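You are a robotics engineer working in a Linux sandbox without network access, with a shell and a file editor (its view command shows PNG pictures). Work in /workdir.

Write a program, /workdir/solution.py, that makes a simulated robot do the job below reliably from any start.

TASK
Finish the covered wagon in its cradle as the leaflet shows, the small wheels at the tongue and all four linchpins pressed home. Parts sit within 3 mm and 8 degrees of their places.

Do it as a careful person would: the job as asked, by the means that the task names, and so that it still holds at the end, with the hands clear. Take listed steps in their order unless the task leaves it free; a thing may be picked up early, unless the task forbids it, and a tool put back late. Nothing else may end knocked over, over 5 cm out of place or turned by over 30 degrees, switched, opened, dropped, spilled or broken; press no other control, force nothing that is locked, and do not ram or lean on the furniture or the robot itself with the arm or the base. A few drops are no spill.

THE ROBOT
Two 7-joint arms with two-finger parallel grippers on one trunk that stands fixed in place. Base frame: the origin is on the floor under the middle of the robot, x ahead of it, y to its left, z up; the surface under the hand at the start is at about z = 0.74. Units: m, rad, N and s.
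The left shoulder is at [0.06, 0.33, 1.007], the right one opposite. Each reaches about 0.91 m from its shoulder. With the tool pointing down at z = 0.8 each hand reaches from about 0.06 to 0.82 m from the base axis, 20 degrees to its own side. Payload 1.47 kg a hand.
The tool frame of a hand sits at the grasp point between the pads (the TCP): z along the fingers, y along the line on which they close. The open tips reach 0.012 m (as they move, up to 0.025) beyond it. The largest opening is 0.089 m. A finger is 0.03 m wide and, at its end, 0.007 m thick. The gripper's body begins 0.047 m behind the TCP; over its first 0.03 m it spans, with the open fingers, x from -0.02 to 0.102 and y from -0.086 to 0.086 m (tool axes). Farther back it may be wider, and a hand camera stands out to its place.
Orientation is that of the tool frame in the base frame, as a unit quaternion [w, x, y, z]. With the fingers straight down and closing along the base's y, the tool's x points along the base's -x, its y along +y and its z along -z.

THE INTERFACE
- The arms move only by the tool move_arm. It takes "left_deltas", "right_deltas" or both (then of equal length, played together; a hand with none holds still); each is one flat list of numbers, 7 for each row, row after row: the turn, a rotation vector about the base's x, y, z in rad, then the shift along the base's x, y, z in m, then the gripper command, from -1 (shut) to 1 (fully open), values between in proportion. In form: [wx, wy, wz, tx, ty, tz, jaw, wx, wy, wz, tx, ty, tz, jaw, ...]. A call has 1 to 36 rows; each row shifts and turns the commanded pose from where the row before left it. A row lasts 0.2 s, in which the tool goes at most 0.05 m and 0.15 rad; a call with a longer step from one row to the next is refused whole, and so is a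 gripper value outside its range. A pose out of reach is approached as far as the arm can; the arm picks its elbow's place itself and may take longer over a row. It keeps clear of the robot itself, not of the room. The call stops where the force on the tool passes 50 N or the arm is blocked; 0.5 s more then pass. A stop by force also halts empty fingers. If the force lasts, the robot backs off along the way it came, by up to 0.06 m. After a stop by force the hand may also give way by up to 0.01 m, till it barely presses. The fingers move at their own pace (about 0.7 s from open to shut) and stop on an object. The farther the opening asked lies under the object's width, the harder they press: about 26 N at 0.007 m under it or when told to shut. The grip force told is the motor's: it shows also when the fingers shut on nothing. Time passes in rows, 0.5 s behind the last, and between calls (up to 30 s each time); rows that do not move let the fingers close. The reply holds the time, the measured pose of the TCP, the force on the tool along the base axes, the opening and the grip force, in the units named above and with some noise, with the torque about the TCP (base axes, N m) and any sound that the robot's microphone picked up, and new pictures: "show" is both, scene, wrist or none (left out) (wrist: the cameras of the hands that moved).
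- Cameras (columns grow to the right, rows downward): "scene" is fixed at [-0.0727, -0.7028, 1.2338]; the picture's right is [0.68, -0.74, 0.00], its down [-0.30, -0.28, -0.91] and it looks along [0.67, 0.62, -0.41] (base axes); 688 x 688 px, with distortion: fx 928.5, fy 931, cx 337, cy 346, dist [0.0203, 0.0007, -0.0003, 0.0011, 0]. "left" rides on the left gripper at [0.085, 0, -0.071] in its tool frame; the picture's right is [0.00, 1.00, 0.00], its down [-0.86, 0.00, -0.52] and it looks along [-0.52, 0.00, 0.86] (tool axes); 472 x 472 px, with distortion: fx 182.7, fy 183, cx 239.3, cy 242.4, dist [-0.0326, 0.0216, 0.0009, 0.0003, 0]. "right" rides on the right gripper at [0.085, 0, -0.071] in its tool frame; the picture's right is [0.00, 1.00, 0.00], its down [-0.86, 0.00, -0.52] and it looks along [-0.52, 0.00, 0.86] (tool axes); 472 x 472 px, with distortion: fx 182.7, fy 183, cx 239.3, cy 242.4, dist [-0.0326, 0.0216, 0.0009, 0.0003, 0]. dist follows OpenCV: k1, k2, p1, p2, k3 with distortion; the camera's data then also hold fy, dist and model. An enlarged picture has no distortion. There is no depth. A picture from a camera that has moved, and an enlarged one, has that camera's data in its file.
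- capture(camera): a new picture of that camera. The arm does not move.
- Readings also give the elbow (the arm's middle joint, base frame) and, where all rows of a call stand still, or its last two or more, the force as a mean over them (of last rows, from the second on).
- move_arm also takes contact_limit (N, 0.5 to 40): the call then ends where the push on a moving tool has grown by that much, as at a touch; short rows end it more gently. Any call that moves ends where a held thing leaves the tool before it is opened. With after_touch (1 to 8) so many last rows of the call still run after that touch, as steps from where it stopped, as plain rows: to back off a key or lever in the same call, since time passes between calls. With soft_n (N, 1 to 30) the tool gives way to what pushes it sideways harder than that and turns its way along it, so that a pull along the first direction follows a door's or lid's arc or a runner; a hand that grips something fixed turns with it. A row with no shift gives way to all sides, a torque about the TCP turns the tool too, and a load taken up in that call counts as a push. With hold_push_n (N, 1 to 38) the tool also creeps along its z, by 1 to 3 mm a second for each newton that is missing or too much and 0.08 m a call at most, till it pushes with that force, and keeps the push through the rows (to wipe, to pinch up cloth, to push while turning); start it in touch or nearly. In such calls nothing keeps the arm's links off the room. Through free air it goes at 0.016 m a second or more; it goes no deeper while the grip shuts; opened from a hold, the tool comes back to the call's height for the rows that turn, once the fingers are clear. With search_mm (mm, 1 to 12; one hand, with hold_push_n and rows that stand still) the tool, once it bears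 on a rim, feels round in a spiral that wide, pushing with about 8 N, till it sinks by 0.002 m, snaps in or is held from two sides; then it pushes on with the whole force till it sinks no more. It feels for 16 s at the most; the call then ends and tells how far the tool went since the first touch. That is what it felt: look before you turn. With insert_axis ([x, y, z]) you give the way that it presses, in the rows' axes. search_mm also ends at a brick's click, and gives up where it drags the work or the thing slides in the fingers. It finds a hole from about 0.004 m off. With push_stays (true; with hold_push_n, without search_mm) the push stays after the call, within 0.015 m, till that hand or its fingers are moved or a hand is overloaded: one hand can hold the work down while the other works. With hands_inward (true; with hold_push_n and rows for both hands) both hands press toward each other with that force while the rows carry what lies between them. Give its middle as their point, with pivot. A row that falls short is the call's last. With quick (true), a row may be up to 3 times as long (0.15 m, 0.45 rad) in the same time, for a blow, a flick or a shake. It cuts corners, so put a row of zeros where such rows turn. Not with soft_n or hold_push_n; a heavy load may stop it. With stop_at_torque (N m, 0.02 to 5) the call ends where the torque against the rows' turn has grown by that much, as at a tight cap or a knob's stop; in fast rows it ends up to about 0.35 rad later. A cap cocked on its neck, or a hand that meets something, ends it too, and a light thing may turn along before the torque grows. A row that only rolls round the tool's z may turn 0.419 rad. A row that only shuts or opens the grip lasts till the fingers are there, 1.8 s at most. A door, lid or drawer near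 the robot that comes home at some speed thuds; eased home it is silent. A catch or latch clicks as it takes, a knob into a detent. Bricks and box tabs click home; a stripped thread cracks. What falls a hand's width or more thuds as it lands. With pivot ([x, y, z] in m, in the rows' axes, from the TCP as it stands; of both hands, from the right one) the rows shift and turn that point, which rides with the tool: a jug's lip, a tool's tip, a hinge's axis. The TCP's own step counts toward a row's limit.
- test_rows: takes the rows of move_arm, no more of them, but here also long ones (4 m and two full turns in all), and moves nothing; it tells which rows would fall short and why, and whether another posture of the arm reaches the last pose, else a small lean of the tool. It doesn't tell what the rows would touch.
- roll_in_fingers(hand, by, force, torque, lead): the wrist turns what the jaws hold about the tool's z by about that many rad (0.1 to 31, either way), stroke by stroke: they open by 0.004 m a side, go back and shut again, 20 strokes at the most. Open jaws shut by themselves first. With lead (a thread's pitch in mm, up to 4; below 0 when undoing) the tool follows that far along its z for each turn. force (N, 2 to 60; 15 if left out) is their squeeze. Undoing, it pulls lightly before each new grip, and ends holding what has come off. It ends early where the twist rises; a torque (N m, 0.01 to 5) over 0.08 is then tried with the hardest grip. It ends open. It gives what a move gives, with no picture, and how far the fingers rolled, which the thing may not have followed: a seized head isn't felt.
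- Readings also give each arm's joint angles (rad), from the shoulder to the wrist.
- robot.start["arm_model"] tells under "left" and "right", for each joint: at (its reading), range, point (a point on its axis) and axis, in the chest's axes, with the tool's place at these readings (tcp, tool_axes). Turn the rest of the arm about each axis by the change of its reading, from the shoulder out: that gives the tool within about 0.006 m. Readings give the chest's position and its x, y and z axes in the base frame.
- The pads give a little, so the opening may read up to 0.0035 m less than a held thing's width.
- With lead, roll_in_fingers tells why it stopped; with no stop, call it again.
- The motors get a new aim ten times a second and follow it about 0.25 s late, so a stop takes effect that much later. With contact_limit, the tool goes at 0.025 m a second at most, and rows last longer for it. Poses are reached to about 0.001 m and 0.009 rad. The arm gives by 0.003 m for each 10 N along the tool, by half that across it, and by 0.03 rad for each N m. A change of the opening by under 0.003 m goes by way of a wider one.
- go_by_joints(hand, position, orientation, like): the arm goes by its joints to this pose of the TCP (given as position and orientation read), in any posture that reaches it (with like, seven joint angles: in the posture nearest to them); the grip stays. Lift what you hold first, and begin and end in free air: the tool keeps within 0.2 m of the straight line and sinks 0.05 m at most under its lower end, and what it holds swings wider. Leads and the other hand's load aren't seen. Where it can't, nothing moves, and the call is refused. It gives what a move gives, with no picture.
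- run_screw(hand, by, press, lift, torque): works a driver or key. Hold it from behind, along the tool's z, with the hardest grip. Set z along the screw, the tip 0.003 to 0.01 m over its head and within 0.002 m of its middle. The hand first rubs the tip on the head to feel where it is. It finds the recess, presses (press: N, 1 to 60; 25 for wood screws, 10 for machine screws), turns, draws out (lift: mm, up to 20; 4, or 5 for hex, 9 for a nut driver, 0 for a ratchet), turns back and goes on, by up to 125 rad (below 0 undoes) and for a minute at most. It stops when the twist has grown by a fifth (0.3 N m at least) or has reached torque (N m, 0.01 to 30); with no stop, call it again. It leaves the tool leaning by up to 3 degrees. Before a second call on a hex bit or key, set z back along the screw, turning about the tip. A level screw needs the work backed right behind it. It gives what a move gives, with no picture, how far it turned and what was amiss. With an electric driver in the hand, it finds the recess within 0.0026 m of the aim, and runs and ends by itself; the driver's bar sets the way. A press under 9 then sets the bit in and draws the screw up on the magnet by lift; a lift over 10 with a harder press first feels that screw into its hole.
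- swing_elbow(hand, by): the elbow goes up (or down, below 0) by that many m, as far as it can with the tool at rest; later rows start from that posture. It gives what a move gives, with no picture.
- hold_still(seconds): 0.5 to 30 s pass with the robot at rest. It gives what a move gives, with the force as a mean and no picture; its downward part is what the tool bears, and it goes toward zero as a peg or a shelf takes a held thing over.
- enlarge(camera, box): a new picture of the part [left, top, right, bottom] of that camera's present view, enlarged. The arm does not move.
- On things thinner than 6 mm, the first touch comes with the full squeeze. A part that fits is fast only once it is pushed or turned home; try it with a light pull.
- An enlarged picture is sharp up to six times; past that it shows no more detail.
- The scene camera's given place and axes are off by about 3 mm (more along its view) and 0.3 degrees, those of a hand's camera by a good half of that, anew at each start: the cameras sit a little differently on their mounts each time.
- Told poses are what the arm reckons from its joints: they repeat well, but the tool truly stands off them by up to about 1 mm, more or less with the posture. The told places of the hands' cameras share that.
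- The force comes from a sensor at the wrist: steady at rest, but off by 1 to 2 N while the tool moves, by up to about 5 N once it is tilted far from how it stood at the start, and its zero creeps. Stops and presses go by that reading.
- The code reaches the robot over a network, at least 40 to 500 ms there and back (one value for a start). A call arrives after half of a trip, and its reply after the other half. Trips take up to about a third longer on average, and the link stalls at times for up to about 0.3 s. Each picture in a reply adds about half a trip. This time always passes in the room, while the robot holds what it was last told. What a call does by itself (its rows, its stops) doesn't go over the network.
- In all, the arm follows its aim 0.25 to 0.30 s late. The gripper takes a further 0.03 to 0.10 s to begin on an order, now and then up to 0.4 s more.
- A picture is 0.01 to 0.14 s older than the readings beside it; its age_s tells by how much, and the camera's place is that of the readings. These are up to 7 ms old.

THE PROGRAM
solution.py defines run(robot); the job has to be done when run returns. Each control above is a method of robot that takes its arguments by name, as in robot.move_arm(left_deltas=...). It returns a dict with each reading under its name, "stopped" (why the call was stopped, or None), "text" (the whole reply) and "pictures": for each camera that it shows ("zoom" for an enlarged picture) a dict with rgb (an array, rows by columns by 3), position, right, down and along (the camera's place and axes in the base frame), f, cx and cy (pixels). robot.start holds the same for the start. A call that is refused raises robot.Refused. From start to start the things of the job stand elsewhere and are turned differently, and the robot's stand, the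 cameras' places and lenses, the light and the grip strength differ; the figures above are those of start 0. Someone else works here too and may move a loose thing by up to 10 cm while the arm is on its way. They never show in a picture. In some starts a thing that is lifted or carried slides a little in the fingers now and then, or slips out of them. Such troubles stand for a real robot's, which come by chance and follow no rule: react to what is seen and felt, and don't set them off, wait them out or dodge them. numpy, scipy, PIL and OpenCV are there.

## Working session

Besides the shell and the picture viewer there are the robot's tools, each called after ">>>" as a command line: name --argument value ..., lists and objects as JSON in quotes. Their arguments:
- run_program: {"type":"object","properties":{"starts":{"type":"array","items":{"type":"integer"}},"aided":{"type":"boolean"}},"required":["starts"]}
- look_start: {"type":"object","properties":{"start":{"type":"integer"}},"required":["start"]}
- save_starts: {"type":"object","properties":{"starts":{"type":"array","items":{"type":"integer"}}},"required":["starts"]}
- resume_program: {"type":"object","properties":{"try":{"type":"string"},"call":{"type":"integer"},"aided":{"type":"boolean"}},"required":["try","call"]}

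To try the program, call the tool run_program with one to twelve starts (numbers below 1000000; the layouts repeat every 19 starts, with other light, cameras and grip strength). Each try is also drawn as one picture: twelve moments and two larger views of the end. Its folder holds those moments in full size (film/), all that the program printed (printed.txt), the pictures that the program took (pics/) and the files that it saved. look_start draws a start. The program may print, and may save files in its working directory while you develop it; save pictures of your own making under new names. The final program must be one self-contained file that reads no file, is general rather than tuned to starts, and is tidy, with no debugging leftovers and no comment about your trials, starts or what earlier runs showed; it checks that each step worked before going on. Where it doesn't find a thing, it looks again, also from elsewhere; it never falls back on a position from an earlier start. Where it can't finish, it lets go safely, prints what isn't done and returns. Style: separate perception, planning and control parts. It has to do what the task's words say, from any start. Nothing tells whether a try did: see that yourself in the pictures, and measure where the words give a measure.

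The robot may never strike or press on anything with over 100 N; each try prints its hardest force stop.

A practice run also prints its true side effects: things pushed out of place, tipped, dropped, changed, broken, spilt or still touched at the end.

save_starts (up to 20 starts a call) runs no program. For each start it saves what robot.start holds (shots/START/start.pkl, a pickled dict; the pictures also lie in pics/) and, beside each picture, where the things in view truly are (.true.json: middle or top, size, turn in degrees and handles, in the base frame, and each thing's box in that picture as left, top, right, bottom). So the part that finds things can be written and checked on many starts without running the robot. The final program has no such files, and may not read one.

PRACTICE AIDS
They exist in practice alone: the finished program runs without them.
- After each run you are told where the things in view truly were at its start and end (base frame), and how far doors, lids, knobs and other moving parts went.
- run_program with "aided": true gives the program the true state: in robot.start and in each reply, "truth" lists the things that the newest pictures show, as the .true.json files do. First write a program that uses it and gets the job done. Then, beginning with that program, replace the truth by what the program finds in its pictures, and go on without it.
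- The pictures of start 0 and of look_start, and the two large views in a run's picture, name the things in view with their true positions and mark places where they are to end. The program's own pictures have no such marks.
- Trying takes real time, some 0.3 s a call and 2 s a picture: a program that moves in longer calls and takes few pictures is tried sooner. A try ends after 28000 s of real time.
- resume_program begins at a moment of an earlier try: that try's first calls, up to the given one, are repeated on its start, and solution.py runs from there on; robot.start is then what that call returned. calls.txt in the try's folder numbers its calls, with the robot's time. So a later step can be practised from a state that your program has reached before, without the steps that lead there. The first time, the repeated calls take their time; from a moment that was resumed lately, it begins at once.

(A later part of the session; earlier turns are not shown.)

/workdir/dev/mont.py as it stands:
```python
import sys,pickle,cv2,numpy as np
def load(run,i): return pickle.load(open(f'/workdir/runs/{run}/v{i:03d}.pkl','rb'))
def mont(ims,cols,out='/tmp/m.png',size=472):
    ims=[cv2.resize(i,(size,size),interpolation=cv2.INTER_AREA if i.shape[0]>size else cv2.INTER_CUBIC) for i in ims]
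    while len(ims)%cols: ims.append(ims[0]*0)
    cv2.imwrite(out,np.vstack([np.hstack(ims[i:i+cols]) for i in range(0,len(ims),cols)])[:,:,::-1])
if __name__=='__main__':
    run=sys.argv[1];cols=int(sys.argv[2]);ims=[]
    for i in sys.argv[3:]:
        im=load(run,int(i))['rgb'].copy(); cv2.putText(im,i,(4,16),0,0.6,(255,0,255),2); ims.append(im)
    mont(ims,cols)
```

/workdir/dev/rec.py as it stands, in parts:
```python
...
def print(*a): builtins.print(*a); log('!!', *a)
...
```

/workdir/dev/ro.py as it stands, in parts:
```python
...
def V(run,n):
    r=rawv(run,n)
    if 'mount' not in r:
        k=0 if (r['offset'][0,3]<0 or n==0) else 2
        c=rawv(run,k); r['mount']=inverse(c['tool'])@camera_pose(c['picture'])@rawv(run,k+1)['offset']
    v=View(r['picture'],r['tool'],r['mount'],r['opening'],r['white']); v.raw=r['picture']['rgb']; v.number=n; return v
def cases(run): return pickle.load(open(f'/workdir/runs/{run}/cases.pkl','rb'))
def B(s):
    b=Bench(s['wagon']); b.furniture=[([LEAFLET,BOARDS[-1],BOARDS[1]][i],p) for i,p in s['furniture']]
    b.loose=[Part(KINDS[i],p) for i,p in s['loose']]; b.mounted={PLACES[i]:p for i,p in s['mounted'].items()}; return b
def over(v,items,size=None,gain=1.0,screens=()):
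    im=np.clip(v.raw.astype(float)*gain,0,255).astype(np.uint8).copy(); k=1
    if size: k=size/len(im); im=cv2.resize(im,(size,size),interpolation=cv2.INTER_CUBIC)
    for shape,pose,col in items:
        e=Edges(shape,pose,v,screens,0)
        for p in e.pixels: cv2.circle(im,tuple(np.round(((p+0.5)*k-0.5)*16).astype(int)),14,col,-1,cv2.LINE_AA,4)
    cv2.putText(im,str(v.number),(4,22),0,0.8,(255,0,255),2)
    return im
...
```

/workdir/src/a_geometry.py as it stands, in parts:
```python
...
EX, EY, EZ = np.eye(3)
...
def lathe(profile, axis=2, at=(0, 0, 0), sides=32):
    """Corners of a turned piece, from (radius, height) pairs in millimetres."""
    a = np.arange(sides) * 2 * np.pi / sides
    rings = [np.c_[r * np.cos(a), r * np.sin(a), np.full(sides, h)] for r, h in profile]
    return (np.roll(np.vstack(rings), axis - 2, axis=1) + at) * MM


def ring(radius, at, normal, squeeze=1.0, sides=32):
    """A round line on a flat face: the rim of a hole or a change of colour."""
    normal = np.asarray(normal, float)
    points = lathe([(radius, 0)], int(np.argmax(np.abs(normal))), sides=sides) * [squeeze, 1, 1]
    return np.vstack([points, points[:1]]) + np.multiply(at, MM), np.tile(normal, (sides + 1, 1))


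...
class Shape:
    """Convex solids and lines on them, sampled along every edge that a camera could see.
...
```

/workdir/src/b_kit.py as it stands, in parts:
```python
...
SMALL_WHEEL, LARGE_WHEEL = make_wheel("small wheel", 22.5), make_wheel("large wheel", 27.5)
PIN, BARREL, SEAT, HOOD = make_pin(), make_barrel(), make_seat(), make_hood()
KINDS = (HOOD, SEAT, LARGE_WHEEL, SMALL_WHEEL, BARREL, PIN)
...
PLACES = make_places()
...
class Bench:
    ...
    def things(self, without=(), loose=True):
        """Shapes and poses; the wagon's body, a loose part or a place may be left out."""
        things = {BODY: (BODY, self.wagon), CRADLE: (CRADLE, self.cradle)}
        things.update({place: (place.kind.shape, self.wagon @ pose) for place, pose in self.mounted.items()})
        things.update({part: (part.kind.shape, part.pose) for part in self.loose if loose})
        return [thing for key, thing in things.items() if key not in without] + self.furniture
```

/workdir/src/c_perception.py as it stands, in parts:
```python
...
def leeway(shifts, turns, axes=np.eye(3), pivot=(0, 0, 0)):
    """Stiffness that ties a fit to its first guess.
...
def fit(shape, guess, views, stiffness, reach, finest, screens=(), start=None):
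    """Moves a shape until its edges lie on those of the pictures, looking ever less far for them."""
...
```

View /tmp/m.png

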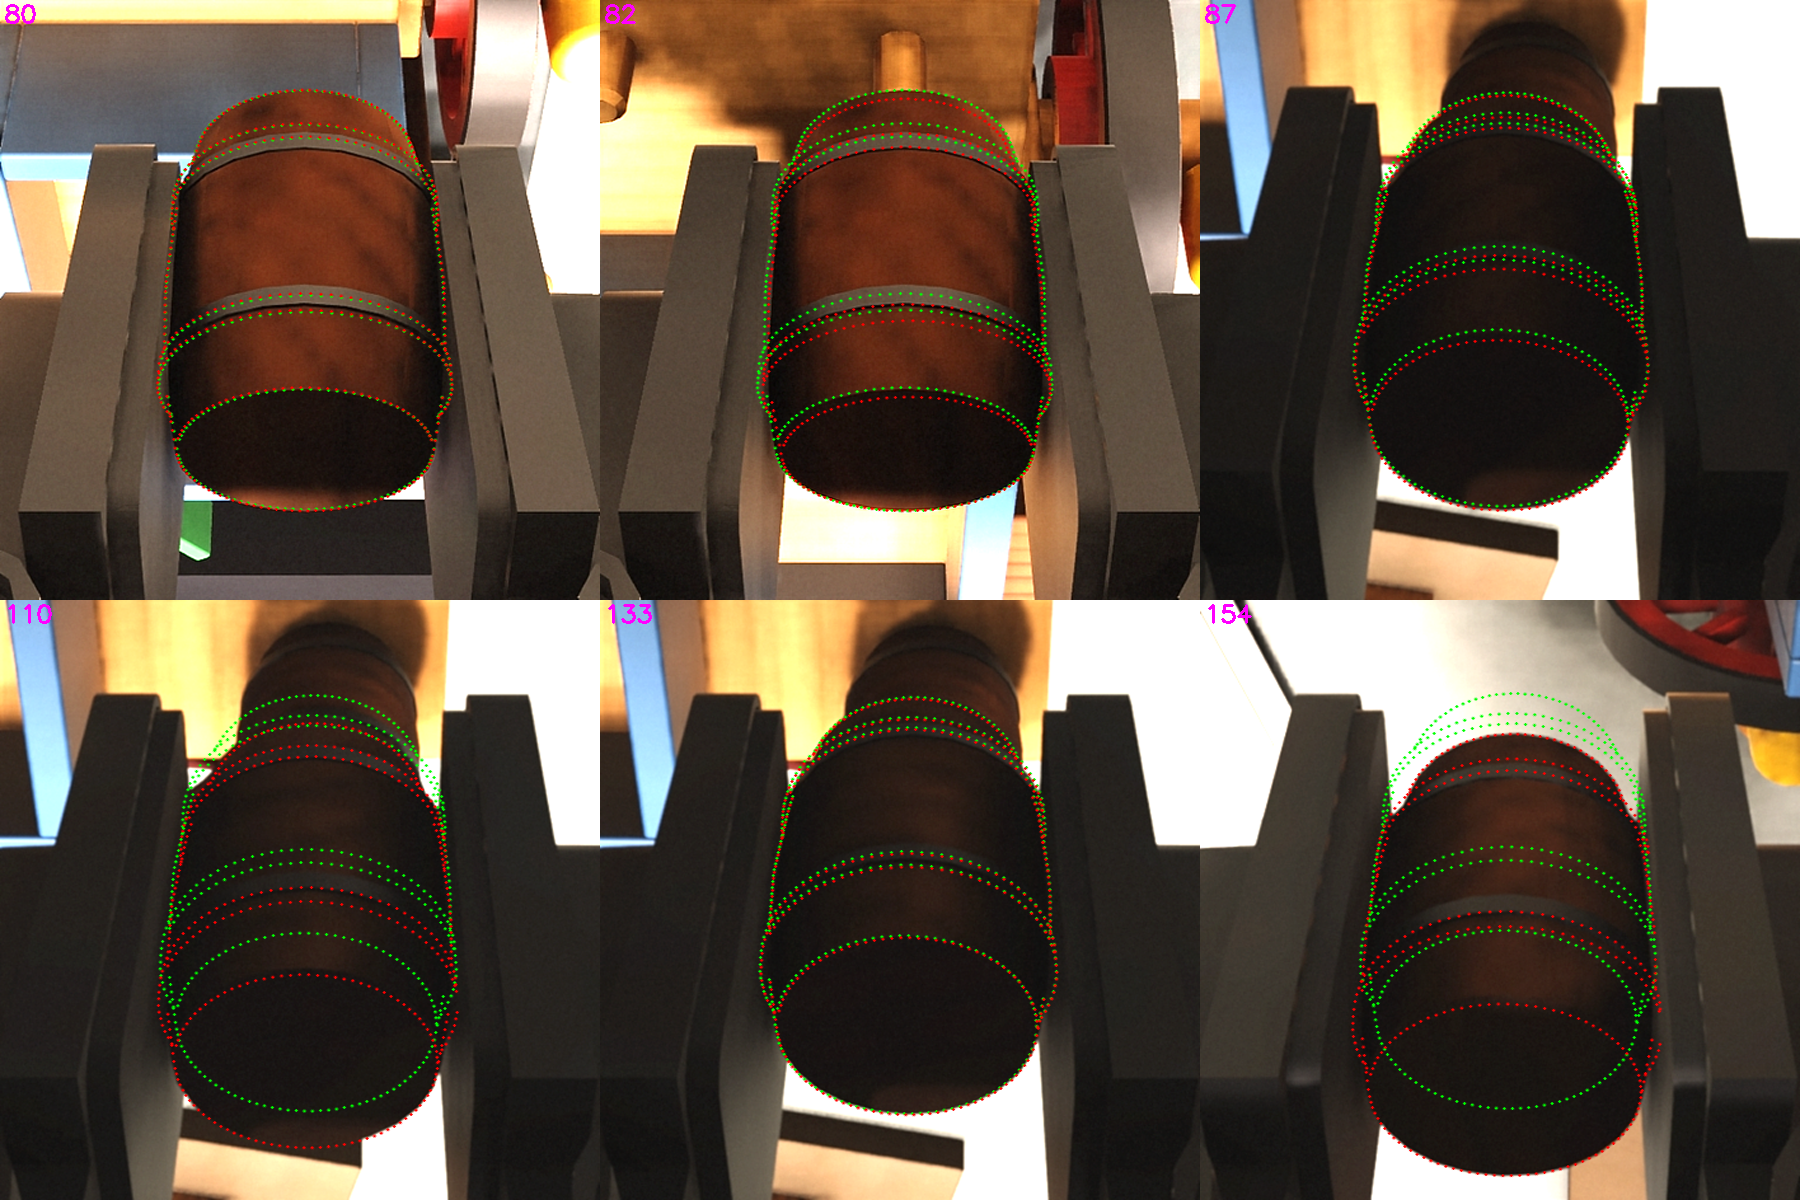

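```bash
cd /workdir/dev; cat > t1.py <<'EOF'
from ro import *
run='011_start5'; ims=[]
for c in cases(run):
    if c['f']=='held' and c['views'][0] in (20,30,58,60,36,75):
        v=V(run,c['views'][0]); T=v.gripper[1]; k=KINDS[c['kind']]
        ims.append(over(v,[(k.shape,c['out'],(0,255,0))],660,1.7))
mont(ims,3,size=660)
EOF
python3 t1.py; cut -c1-250 ../runs/011_start5/log.txt | head -30
```

```text
enlarge ['stopped', 'text', '2.10 times; it has an f, cx and cy of its own', 'pictures']
calib 0 s0.81 [-0.5 -0.2 -1.4][-0.0 -0.0  0.0]
calib 2 s0.79 [3.7 0.1 2.3][ 0.0  0.1 -0.0]
cradle [449.8 -85.9 740.0]
PARTS 4 17 se[-177   33   18]t0 li[ -43 -225   23]t0 ho[  70 -388   36]t7 li[  71 -263   23]t0 ba[ -92 -229   23]t0 ba[145 379  14]t0 li[-32 311  23]t0 sm[ -57 -194   32]t90 la[ 23 175  36]t90 la[  31 -216   36]t90 sm[-68 175  31]t90 li[-125  305   1
left front wheel [call 40, 72s] left c0.1 short14 lean0 cant-0 cam90 held [-4.0  0.0 16.8] at [-67.6 175.4  30.9]
  again [18, 19] m0.54 [0.3 0.0 1.6][ 0.0  0.0 -0.7] low10.0 tw1
  held 20 s0.40 L384 [ 0.8  0.1 -0.3][-0.0  0.7 -0.4]
  body [21] s0.57 L272 [ 0.7  0.9 -0.2][-0.1 -0.4 -0.1] #58
  held 22 s0.41 L384 [ 0.4  0.1 -0.4][ 0.0  0.3 -0.2]
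  body [21, 23] s0.54 L279 [ 0.7  0.7 -0.0][-0.1 -0.4 -0.0] #62
 20.4:0.2/0.1 19.3:0.2/0.1 18.0:0.2/0.2 17.3:0.2/0.4 16.2:0.3/1.1 14.5:-0.3/0.9 13.1:-0.1/0.5 10.9:0.1/0.3 8.9:-0.0/0.1 7.4:0.0/1.4 4.8:-0.1/0.8 3.4:0.0/0.9 1.0:0.1/0.6 -0.5:-0.3/0.7 True lean-1 cant-0 cam-91 off [-0.5  0.5  1.2]
  body [24] s0.59 L462 [0.9 0.7 0.4][ 0.2 -0.5  0.0] #86
  mounted left front wheel [24] s0.40 L277 [ -0.2 -13.3   0.3][-0.7  0.2 -0.2]
 14.5:-0.2/0.0 11.4:-0.1/0.1 8.0:-0.1/0.3 5.2:-0.3/0.1 4.0:-0.2/0.1 3.9:-0.2/0.1 2.2:-0.1/0.2 1.4:-0.1/0.1 0.1:-0.1/0.1 -0.9:-0.2/0.4 -1.5:2.1/0.7 -1.6:2.3/0.9 -1.9:4.5/0.3  body [25] s0.64 L559 [0.7 0.7 0.5][ 0.2 -0.6 -0.6] #107
  mounted left front wheel [25] s0.39 L127 [-0.3  0.4 -0.0][ 1.8  0.1 -0.4]
left rear wheel [call 107, 212s] left c0.3 short14 lean0 cant0 cam90 held [ 4.0  0.0 15.3] at [ 21.3 173.8  36.1]
  again [26, 27] m0.63 [-0.1  1.2  1.6][-0.0 -0.0 -0.1] low10.3 tw0
  held 28 s0.38 L448 [ 0.3  0.1 -0.1][ 0.1 -0.5 -0.3]
  body [29] s0.58 L507 [0.8 1.0 0.4][ 0.5  0.3 -0.8] #126
  held 30 s0.26 L450 [-0.2  0.0 -0.0][0.0 0.7 0.1]
  body [29, 31] s0.48 L898 [0.8 1.3 1.5][ 0.5 -0.0 -0.6] #130
 19.7:-0.0/0.1 19.3:-0.2/0.4 18.0:-0.1/0.3 17.2:-0.2/0.1 15.8:-0.1/0.1 15.8:-0.2/0.1 14.5:-0.3/0.1 12.0:-0.2/0.1 9.6:-0.1/0.2 8.2:-0.1/0.1 6.1:-0.0/0.2 3.7:-0.1/0.3 2.3:-0.1/0.3 0.2:-0.3/0.2 0.2:-0.3/0.0 -0.9:-0.3/0.3 True lean0 cant0 cam89 off [ 0.1
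  body [32] s0.61 L568 [ 0.5  0.8 -0.2][-0.0  0.0 -0.7] #155
  mounted left rear wheel [32] s0.52 L295 [ -0.4 -12.7   0.1][-0.2  0.1  0.0]
 13.7:-0.3/0.3 11.2:0.2/0.1 7.3:-0.0/0.2 5.0:-0.0/0.4 3.8:-0.2/0.3 2.8:-0.3/0.1 1.4:-0.0/0.2 0.7:-0.2/0.2 -0.8:0.1/0.1 -0.8:0.0/0.1 -1.7:1.3/0.6 -2.3:3.3/0.5  body [33] s0.59 L640 [-0.1  1.0 -0.7][-0.1  0.1  0.2] #175
  mounted left rear wheel [33] s0.42 L248 [-0.0 -0.2  0.0][ 0.1 -0.1 -0.8]
left front linchpin [call 175, 340s] right c3.0 short0 lean0 cant-0 cam-60 held [-12.0   0.0  28.1] at [  71.5 -264.4   22.5]
  again [34, 35] m0.85 [-0.2  0.8  0.1][ 0.0 -0.0 -0.2] low9.1 tw0
  held 36 s0.52 L66 [-0.1 -0.1  0.1][ 1.1 -0.3  0.0]
```

View /tmp/m.png

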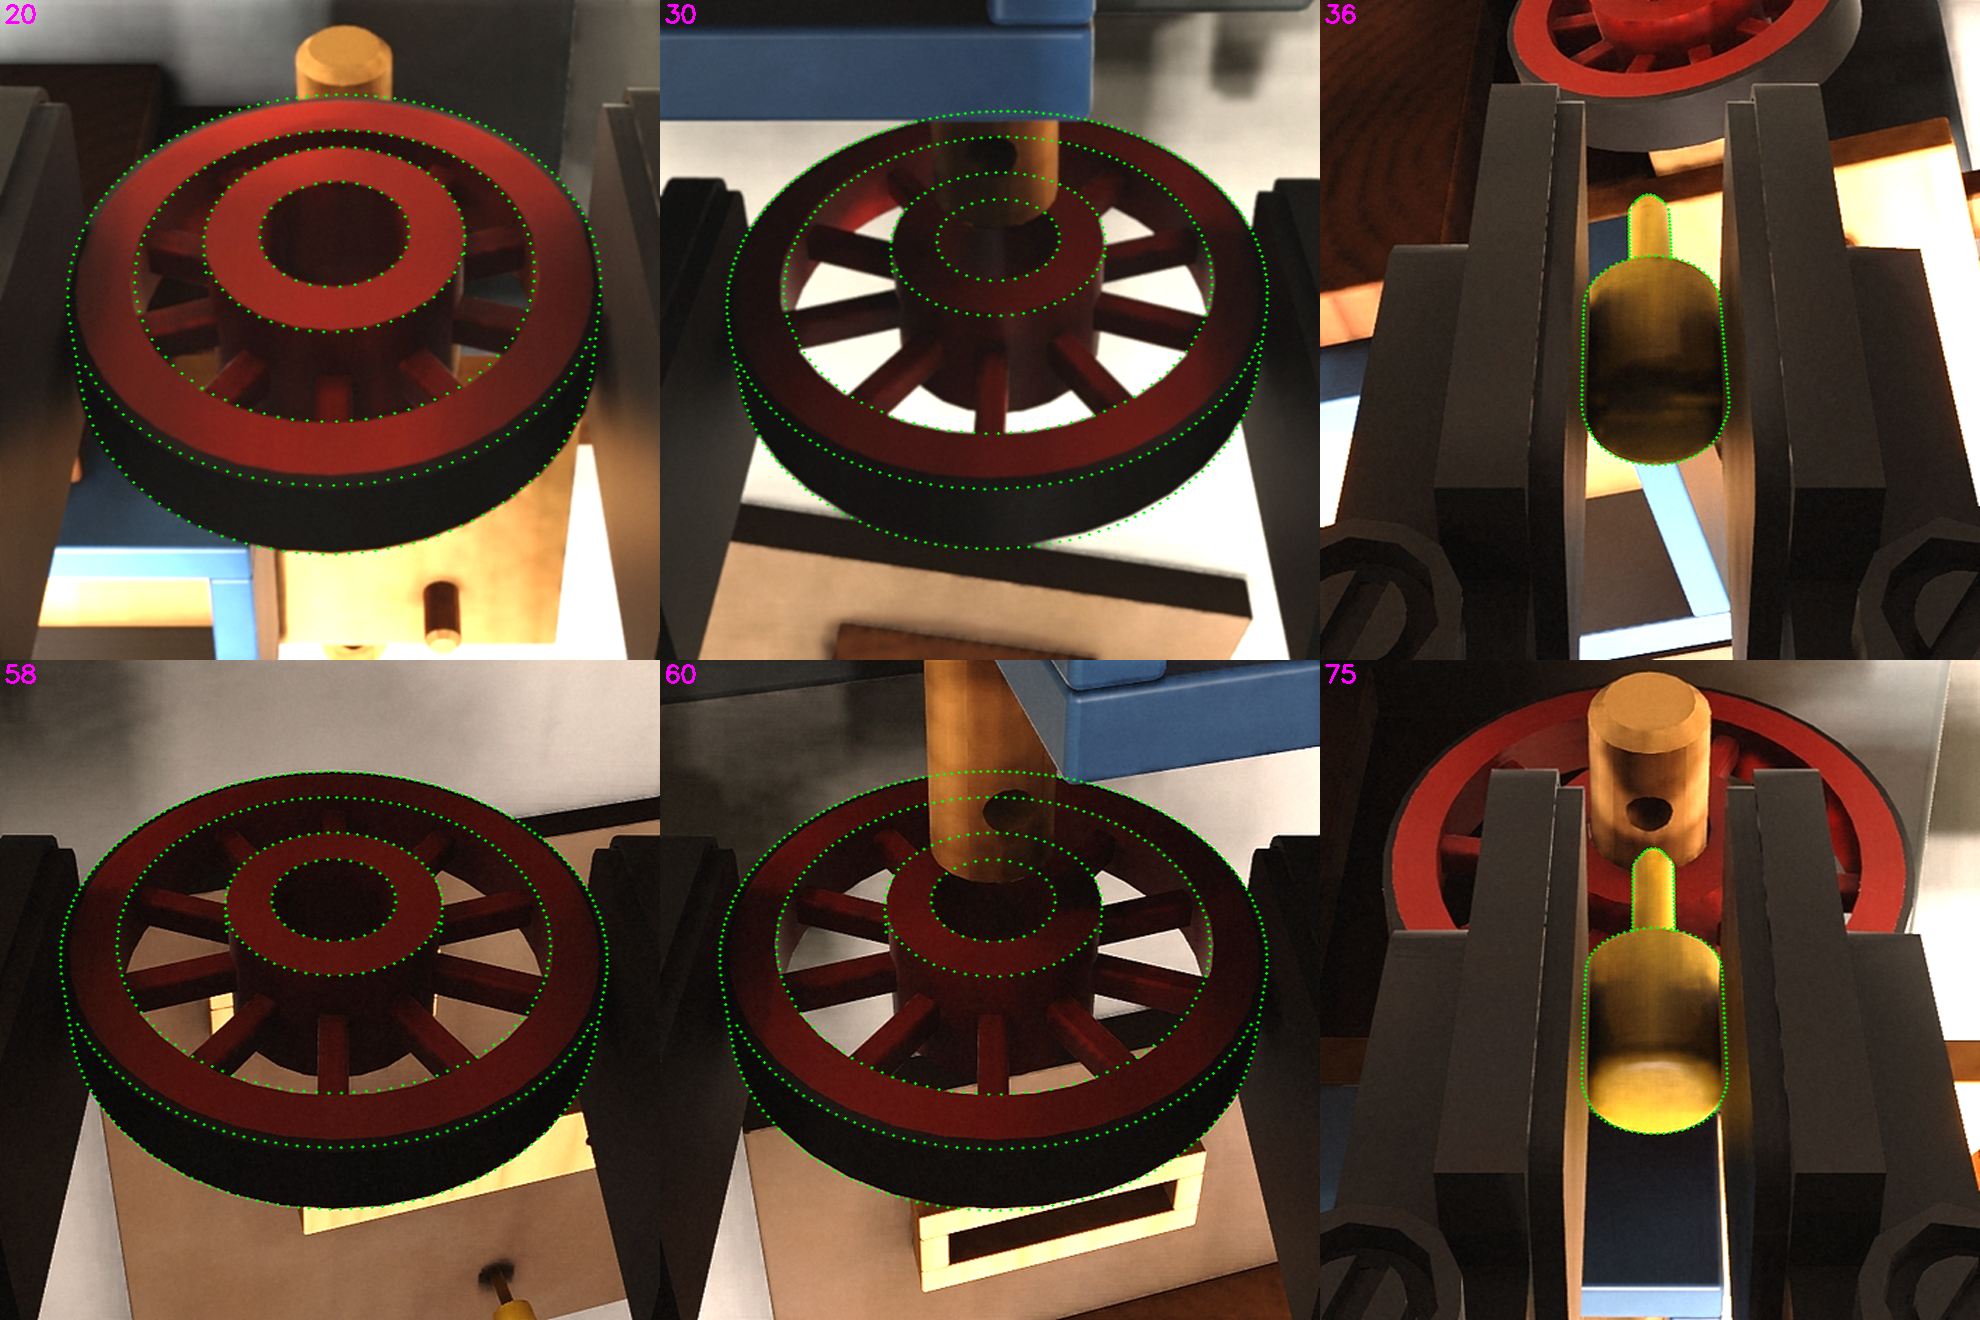

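```bash
cd /workdir/dev; cat > tune.py <<'EOF'
from ro import *
import sys
def barrel(p):
    e,m,b,hr,z0,z1,H=p
    return Shape([lathe([(e,0),(m,H/4),(b,H/2),(m,3*H/4),(e,H)]),lathe([(hr,z0),(hr,z1)]),lathe([(hr,H-z1),(hr,H-z0)])],[ring(2.85,(0,0,0),-EZ)],spacing=0.0007)
def wheel(R):
    def f(p):
        dr,w,hub,hw,hole,fel,ty=p; radius=R+dr
        return Shape([lathe([(radius,-w),(radius,w)],sides=48),lathe([(hub,-hw),(hub,hw)])],[ring(r,(0,0,k*z),(0,0,k)) for k in (-1,1) for r,z in ((hole,hw),(radius-fel,w),(radius-ty,w))])
    return f
def pin(p):
    r,z0,z1,r2,z2,r3,H,rt,zt,rs=p
    return Shape([lathe([(r,z0),(r,z1),(r2,z2),(r3,H)]),lathe([(rt,0),(rs,zt),(rs,z0)],sides=16)],spacing=0.0005)
M={'barrel':(BARREL,barrel,[9.7,11.1,11.5,11.5,6,7.6,28]),'small':(SMALL_WHEEL,wheel(22.5),[0,4,11,7,6.3,5.5,1]),'large':(LARGE_WHEEL,wheel(27.5),[0,4,11,7,6.3,5.5,1]),'pin':(PIN,pin,[6,14,25.2,5.5,26.5,4.2,27,1,1.5,1.9])}
kind,make,p=M[sys.argv[1]]; p=np.array(p,float)
data=[]
for run in ('011_start5',):
  for c in cases(run):
    if c['f']=='held' and KINDS[c['kind']] is kind and c['views'][0] not in (82,30,60) and c['views'][0]<160: data.append(([V(run,c['views'][0])],c['out'],[],leeway(0.5,1)))
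    if c['f']=='again' and c['out'] is not None and c['views'][0]<160:
        b=B(c['bench'])
        if b.loose[c['part']].kind is kind: data.append(([V(run,n) for n in c['views']],c['out'],b.things(without=[b.loose[c['part']]]),leeway(1,2)))
    if c['f']=='mounted' and PLACES[c['place']].kind is kind and c['views'][0]<100:
        b=B(c['bench']); data.append(([V(run,n) for n in c['views']],c['out'],b.things(without=[PLACES[c['place']]]),leeway(1,2)))
def score(p):
    s=make(p); return np.mean([fit(s,pose,vs,st,0.0004,0.00012,sc).support for vs,pose,sc,st in data])
best=score(p); print(len(data),best)
for step in (0.4,0.2,0.1):
    for rep in range(2):
        for i in range(len(p)):
            for d in (step,-step):
                q=p.copy(); q[i]+=d; s=score(q)
                if s>best+0.001: best,p=s,q; break
    print(sys.argv[1],step,round(best,3),p,flush=True)
EOF
export OMP_NUM_THREADS=1 OPENBLAS_NUM_THREADS=1; (python3 tune.py barrel; python3 tune.py pin) > /tmp/a.txt & (python3 tune.py small; python3 tune.py large) > /tmp/b.txt; wait; cat /tmp/a.txt /tmp/b.txt
```

```text
12 0.34465084077600605
barrel 0.4 0.455 [ 9.7 11.5 11.5 11.1  6.   7.6 28.4]
barrel 0.2 0.455 [ 9.7 11.5 11.5 11.1  6.   7.6 28.4]
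barrel 0.1 0.461 [ 9.8 11.5 11.5 11.1  6.   7.6 28.4]
20 0.5779964587209324
pin 0.4 0.578 [ 6.  14.  25.2  5.5 26.5  4.2 27.   1.   1.5  1.9]
pin 0.2 0.578 [ 6.  14.  25.2  5.5 26.5  4.2 27.   1.   1.5  1.9]
pin 0.1 0.58 [ 6.  14.  25.2  5.5 26.5  4.2 27.   1.   1.5  2. ]
12 0.3508011552313472
small 0.4 0.395 [ 0.4  4.  11.   7.   6.3  5.5  1. ]
small 0.2 0.44 [ 0.4  3.8 11.   6.8  6.3  5.5  1. ]
small 0.1 0.448 [ 0.5  3.8 11.   6.9  6.4  5.6  1. ]
10 0.3976464257109391
large 0.4 0.49 [ 0.4  3.6 11.   7.   6.3  5.5  0.2]
large 0.2 0.51 [ 0.4  3.8 11.   7.   6.3  5.5 -0.2]
large 0.1 0.523 [ 0.4  3.7 11.   7.   6.4  5.5 -0.1]
```

```bash
cd /workdir/dev; cat > t1.py <<'EOF'
from ro import *
run='011_start5'; ims=[]
def barrel(p):
    e,m,b,hr,z0,z1,H=p
    return Shape([lathe([(e,0),(m,H/4),(b,H/2),(m,3*H/4),(e,H)]),lathe([(hr,z0),(hr,z1)]),lathe([(hr,H-z1),(hr,H-z0)])],[ring(2.85,(0,0,0),-EZ)],spacing=0.0012)
s=barrel([9.7,11.1,11.5,11.5,6,7.6,28])
for c in cases(run):
    if c['f']=='held' and c['views'][0] in (80,):
        v=V(run,c['views'][0]); f=fit(s,c['out'],[v],leeway(0.5,1),0.0004,0.00012)
        ims.append(over(v,[(s,f.pose,(0,255,0))],1300,2.5)[150:1150,150:1150])
    if c['f']=='again' and c['views'][0] in (85,):
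        vs=[V(run,n) for n in c['views']]; f=fit(s,c['out'],vs,leeway(0.5,1),0.0004,0.00012)
        ims.append(over(vs[1],[(s,f.pose,(0,255,0))],2000,2.5)[500:1500,500:1500])
mont(ims,2,size=900)
EOF
python3 t1.py
```

```text
(no output)
```

View /tmp/m.png

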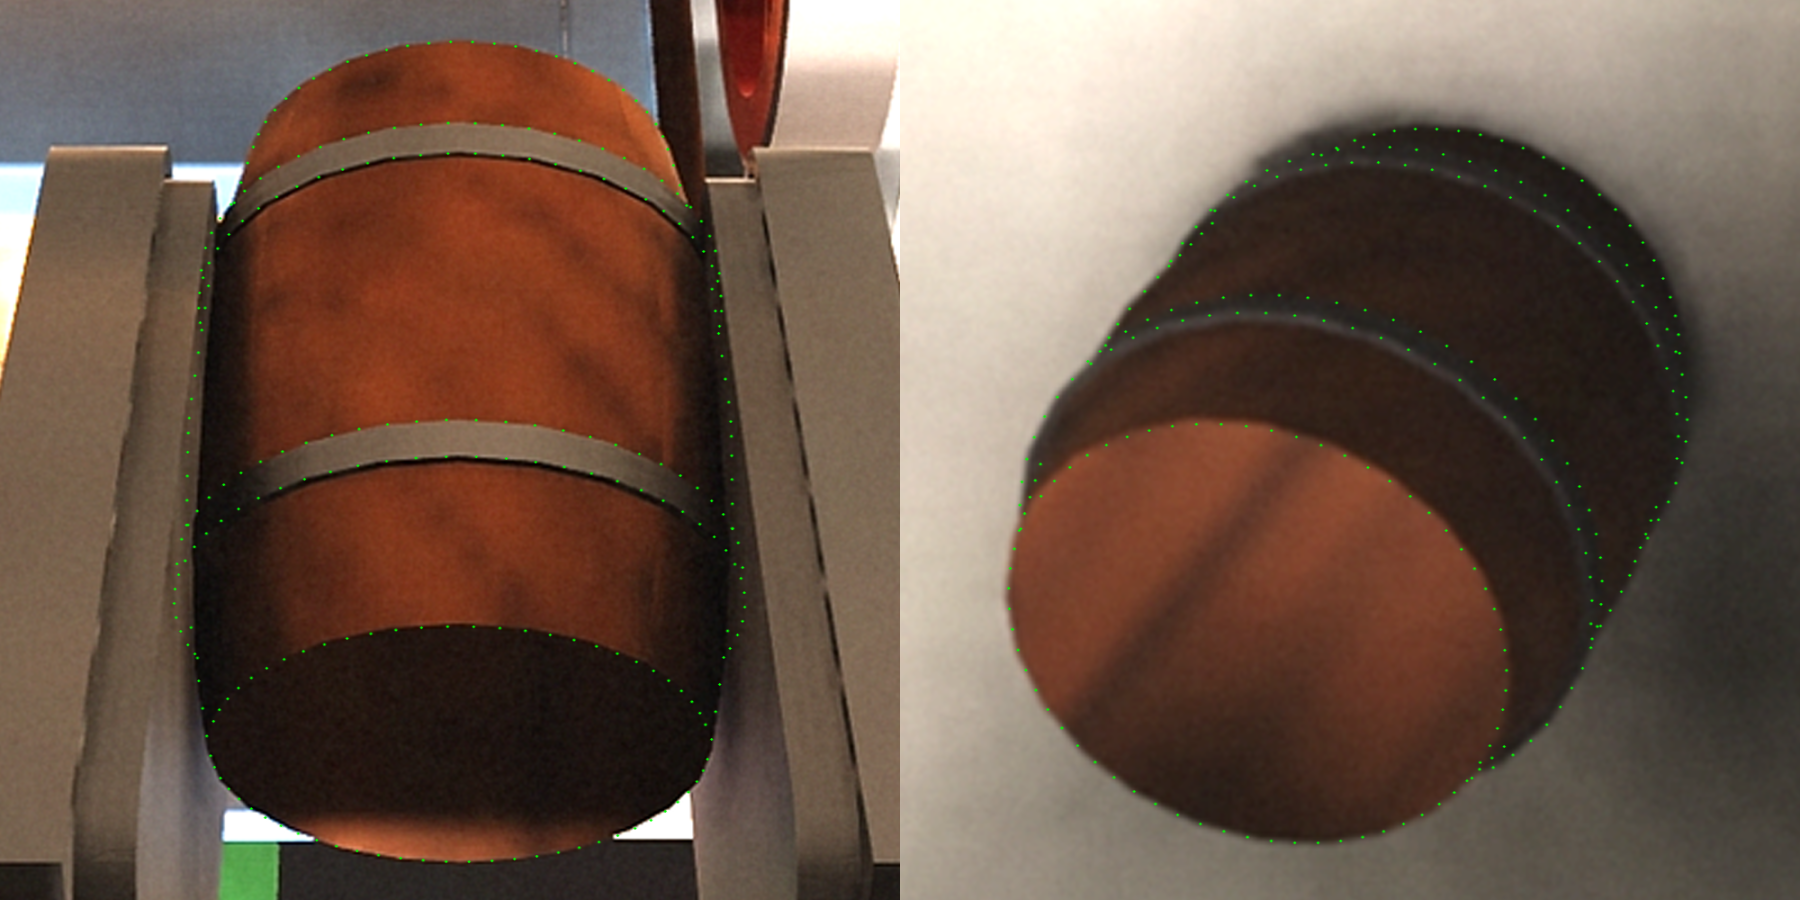

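```bash
cd /workdir; awk '/right barrel \[/{f=1} f' runs/011_start5/log.txt | grep -v "mounted\|body\|PARTS" | cut -c1-200; sed -n '735,760p' runs/011_start5/calls.txt | cut -c1-220
```

```text
right barrel [call 537, 1019s] left c0.8 short0 lean0 cant0 cam-60 held [ 0.0  0.0 15.9] at [144.2 378.5  14.0]
  again [85, 86] m0.61 [0.4 0.7 0.1][ 0.0 -0.0  1.7] low0.1 tw2
  held 87 s0.19 L241 [-0.4  0.1 -0.0][-0.1  1.4 -0.1]
!! right barrel: the barrel does not sit in the fingers as it should
right barrel [call 605, 1154s] left c0.8 short0 lean0 cant-0 cam-59 held [ 0.0  0.0 15.9] at [144.0 380.0  14.0]
  again [108, 109] m0.60 [-0.5  0.3  0.3][-0.0  0.0  2.0] low0.3 tw2
  held 110 s0.17 L240 [-1.4  0.0 -2.2][0.1 0.8 0.1]
!! right barrel: the barrel does not sit in the fingers as it should
right barrel [call 669, 1267s] left c0.8 short0 lean0 cant0 cam120 held [ 0.0  0.0 15.9] at [143.8 380.6  14.0]
  again [131, 132] m0.53 [ 0.5 -0.3  0.3][ 0.0  0.0 -0.7] low0.3 tw1
  held 133 s0.18 L241 [-0.3 -0.0  0.1][ 0.4  0.1 -0.1]
!! right barrel: the barrel does not sit in the fingers as it should
right barrel [call 730, 1382s] left c0.8 short0 lean0 cant-0 cam90 held [ 0.0  0.0 15.9] at [144.4 379.8  14.0]
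  again [152, 153] m0.52 [0.3 0.3 0.3][ 0.0 -0.0 -0.7] low0.3 tw1
  held 154 s0.29 L235 [-0.2  0.1 -5.7][-0.1  1.8  0.2]
!! right barrel: the barrel sits badly in the fingers
right barrel [call 798, 1519s] left c0.8 short0 lean0 cant0 cam-58 held [ 0.0  0.0 15.9] at [125.9 377.2  14.0]
  again [176, 177] m0.63 [-0.5  1.0  0.2][ 0.0 -0.0 -4.7] low0.2 tw5
  held 178 s0.21 L241 [ 0.4  0.1 -0.6][ 0.2 -1.5 -0.1]
!! right barrel: the barrel does not sit in the fingers as it should
right barrel [call 861, 1662s] left c0.8 short0 lean0 cant-0 cam-59 held [ 0.0  0.0 15.9] at [126.3 378.3  14.0]
  again [199, 200] m0.62 [-0.1  0.4  0.1][-0.0  0.0  1.5] low0.1 tw1
  held 201 s0.25 L241 [-0.0  0.1 -0.2][ 0.2  0.0 -0.1]
!! right barrel: the barrel does not sit in the fingers as it should
right barrel [call 926, 1806s] left c0.8 short0 lean0 cant-0 cam-60 held [ 0.0  0.0 15.9] at [126.1 378.8  14.0]
  again [220, 221] m0.64 [ 0.6 -0.2  0.6][ 0.0 -0.0  0.9] low0.6 tw1
  held 222 s0.23 L241 [ 0.2  0.1 -0.3][ 0.2 -1.4 -0.0]
!! right barrel: the barrel does not sit in the fingers as it should
right barrel [call 989, 1946s] left c0.8 short0 lean0 cant0 cam92 held [ 0.0  0.0 15.9] at [126.7 379.2  14.0]
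  again [243, 244] m0.53 [ 0.1 -0.3  0.4][ 0.0 -0.0 -1.5] low0.4 tw2
  held 245 s0.18 L241 [-0.3  0.1 -0.4][ 0.0 -0.3 -0.1]
!! right barrel: the barrel does not sit in the fingers as it should
!! Not done: right barrel, seat, hood
END 1053 2091 cpu 198 {'go_by_joints': [162.0, 614.0, 661.0], 'move_arm': [625.0, 1045.0, 849.0], 'enlarge': [266.0, 236.0, 0.0]}
735 1015.0 s move_arm
736 1015.0 s enlarge
737 1017.0 s move_arm
738 1018.1 s move_arm
739 1020.7 s move_arm
740 1021.7 s move_arm
741 1023.2 s move_arm
742 1024.3 s move_arm
743 1025.5 s move_arm
744 1026.6 s go_by_joints
745 1029.2 s go_by_joints
746 1031.0 s go_by_joints
747 1031.9 s go_by_joints
748 1032.7 s move_arm
749 1032.8 s enlarge
750 1033.0 s enlarge
751 1034.9 s go_by_joints
752 1035.7 s move_arm
753 1040.3 s move_arm
754 1041.3 s move_arm
755 1042.5 s move_arm
756 1043.4 s move_arm
757 1045.3 s go_by_joints
758 1046.1 s move_arm
759 1047.4 s move_arm
760 1047.5 s enlarge
```

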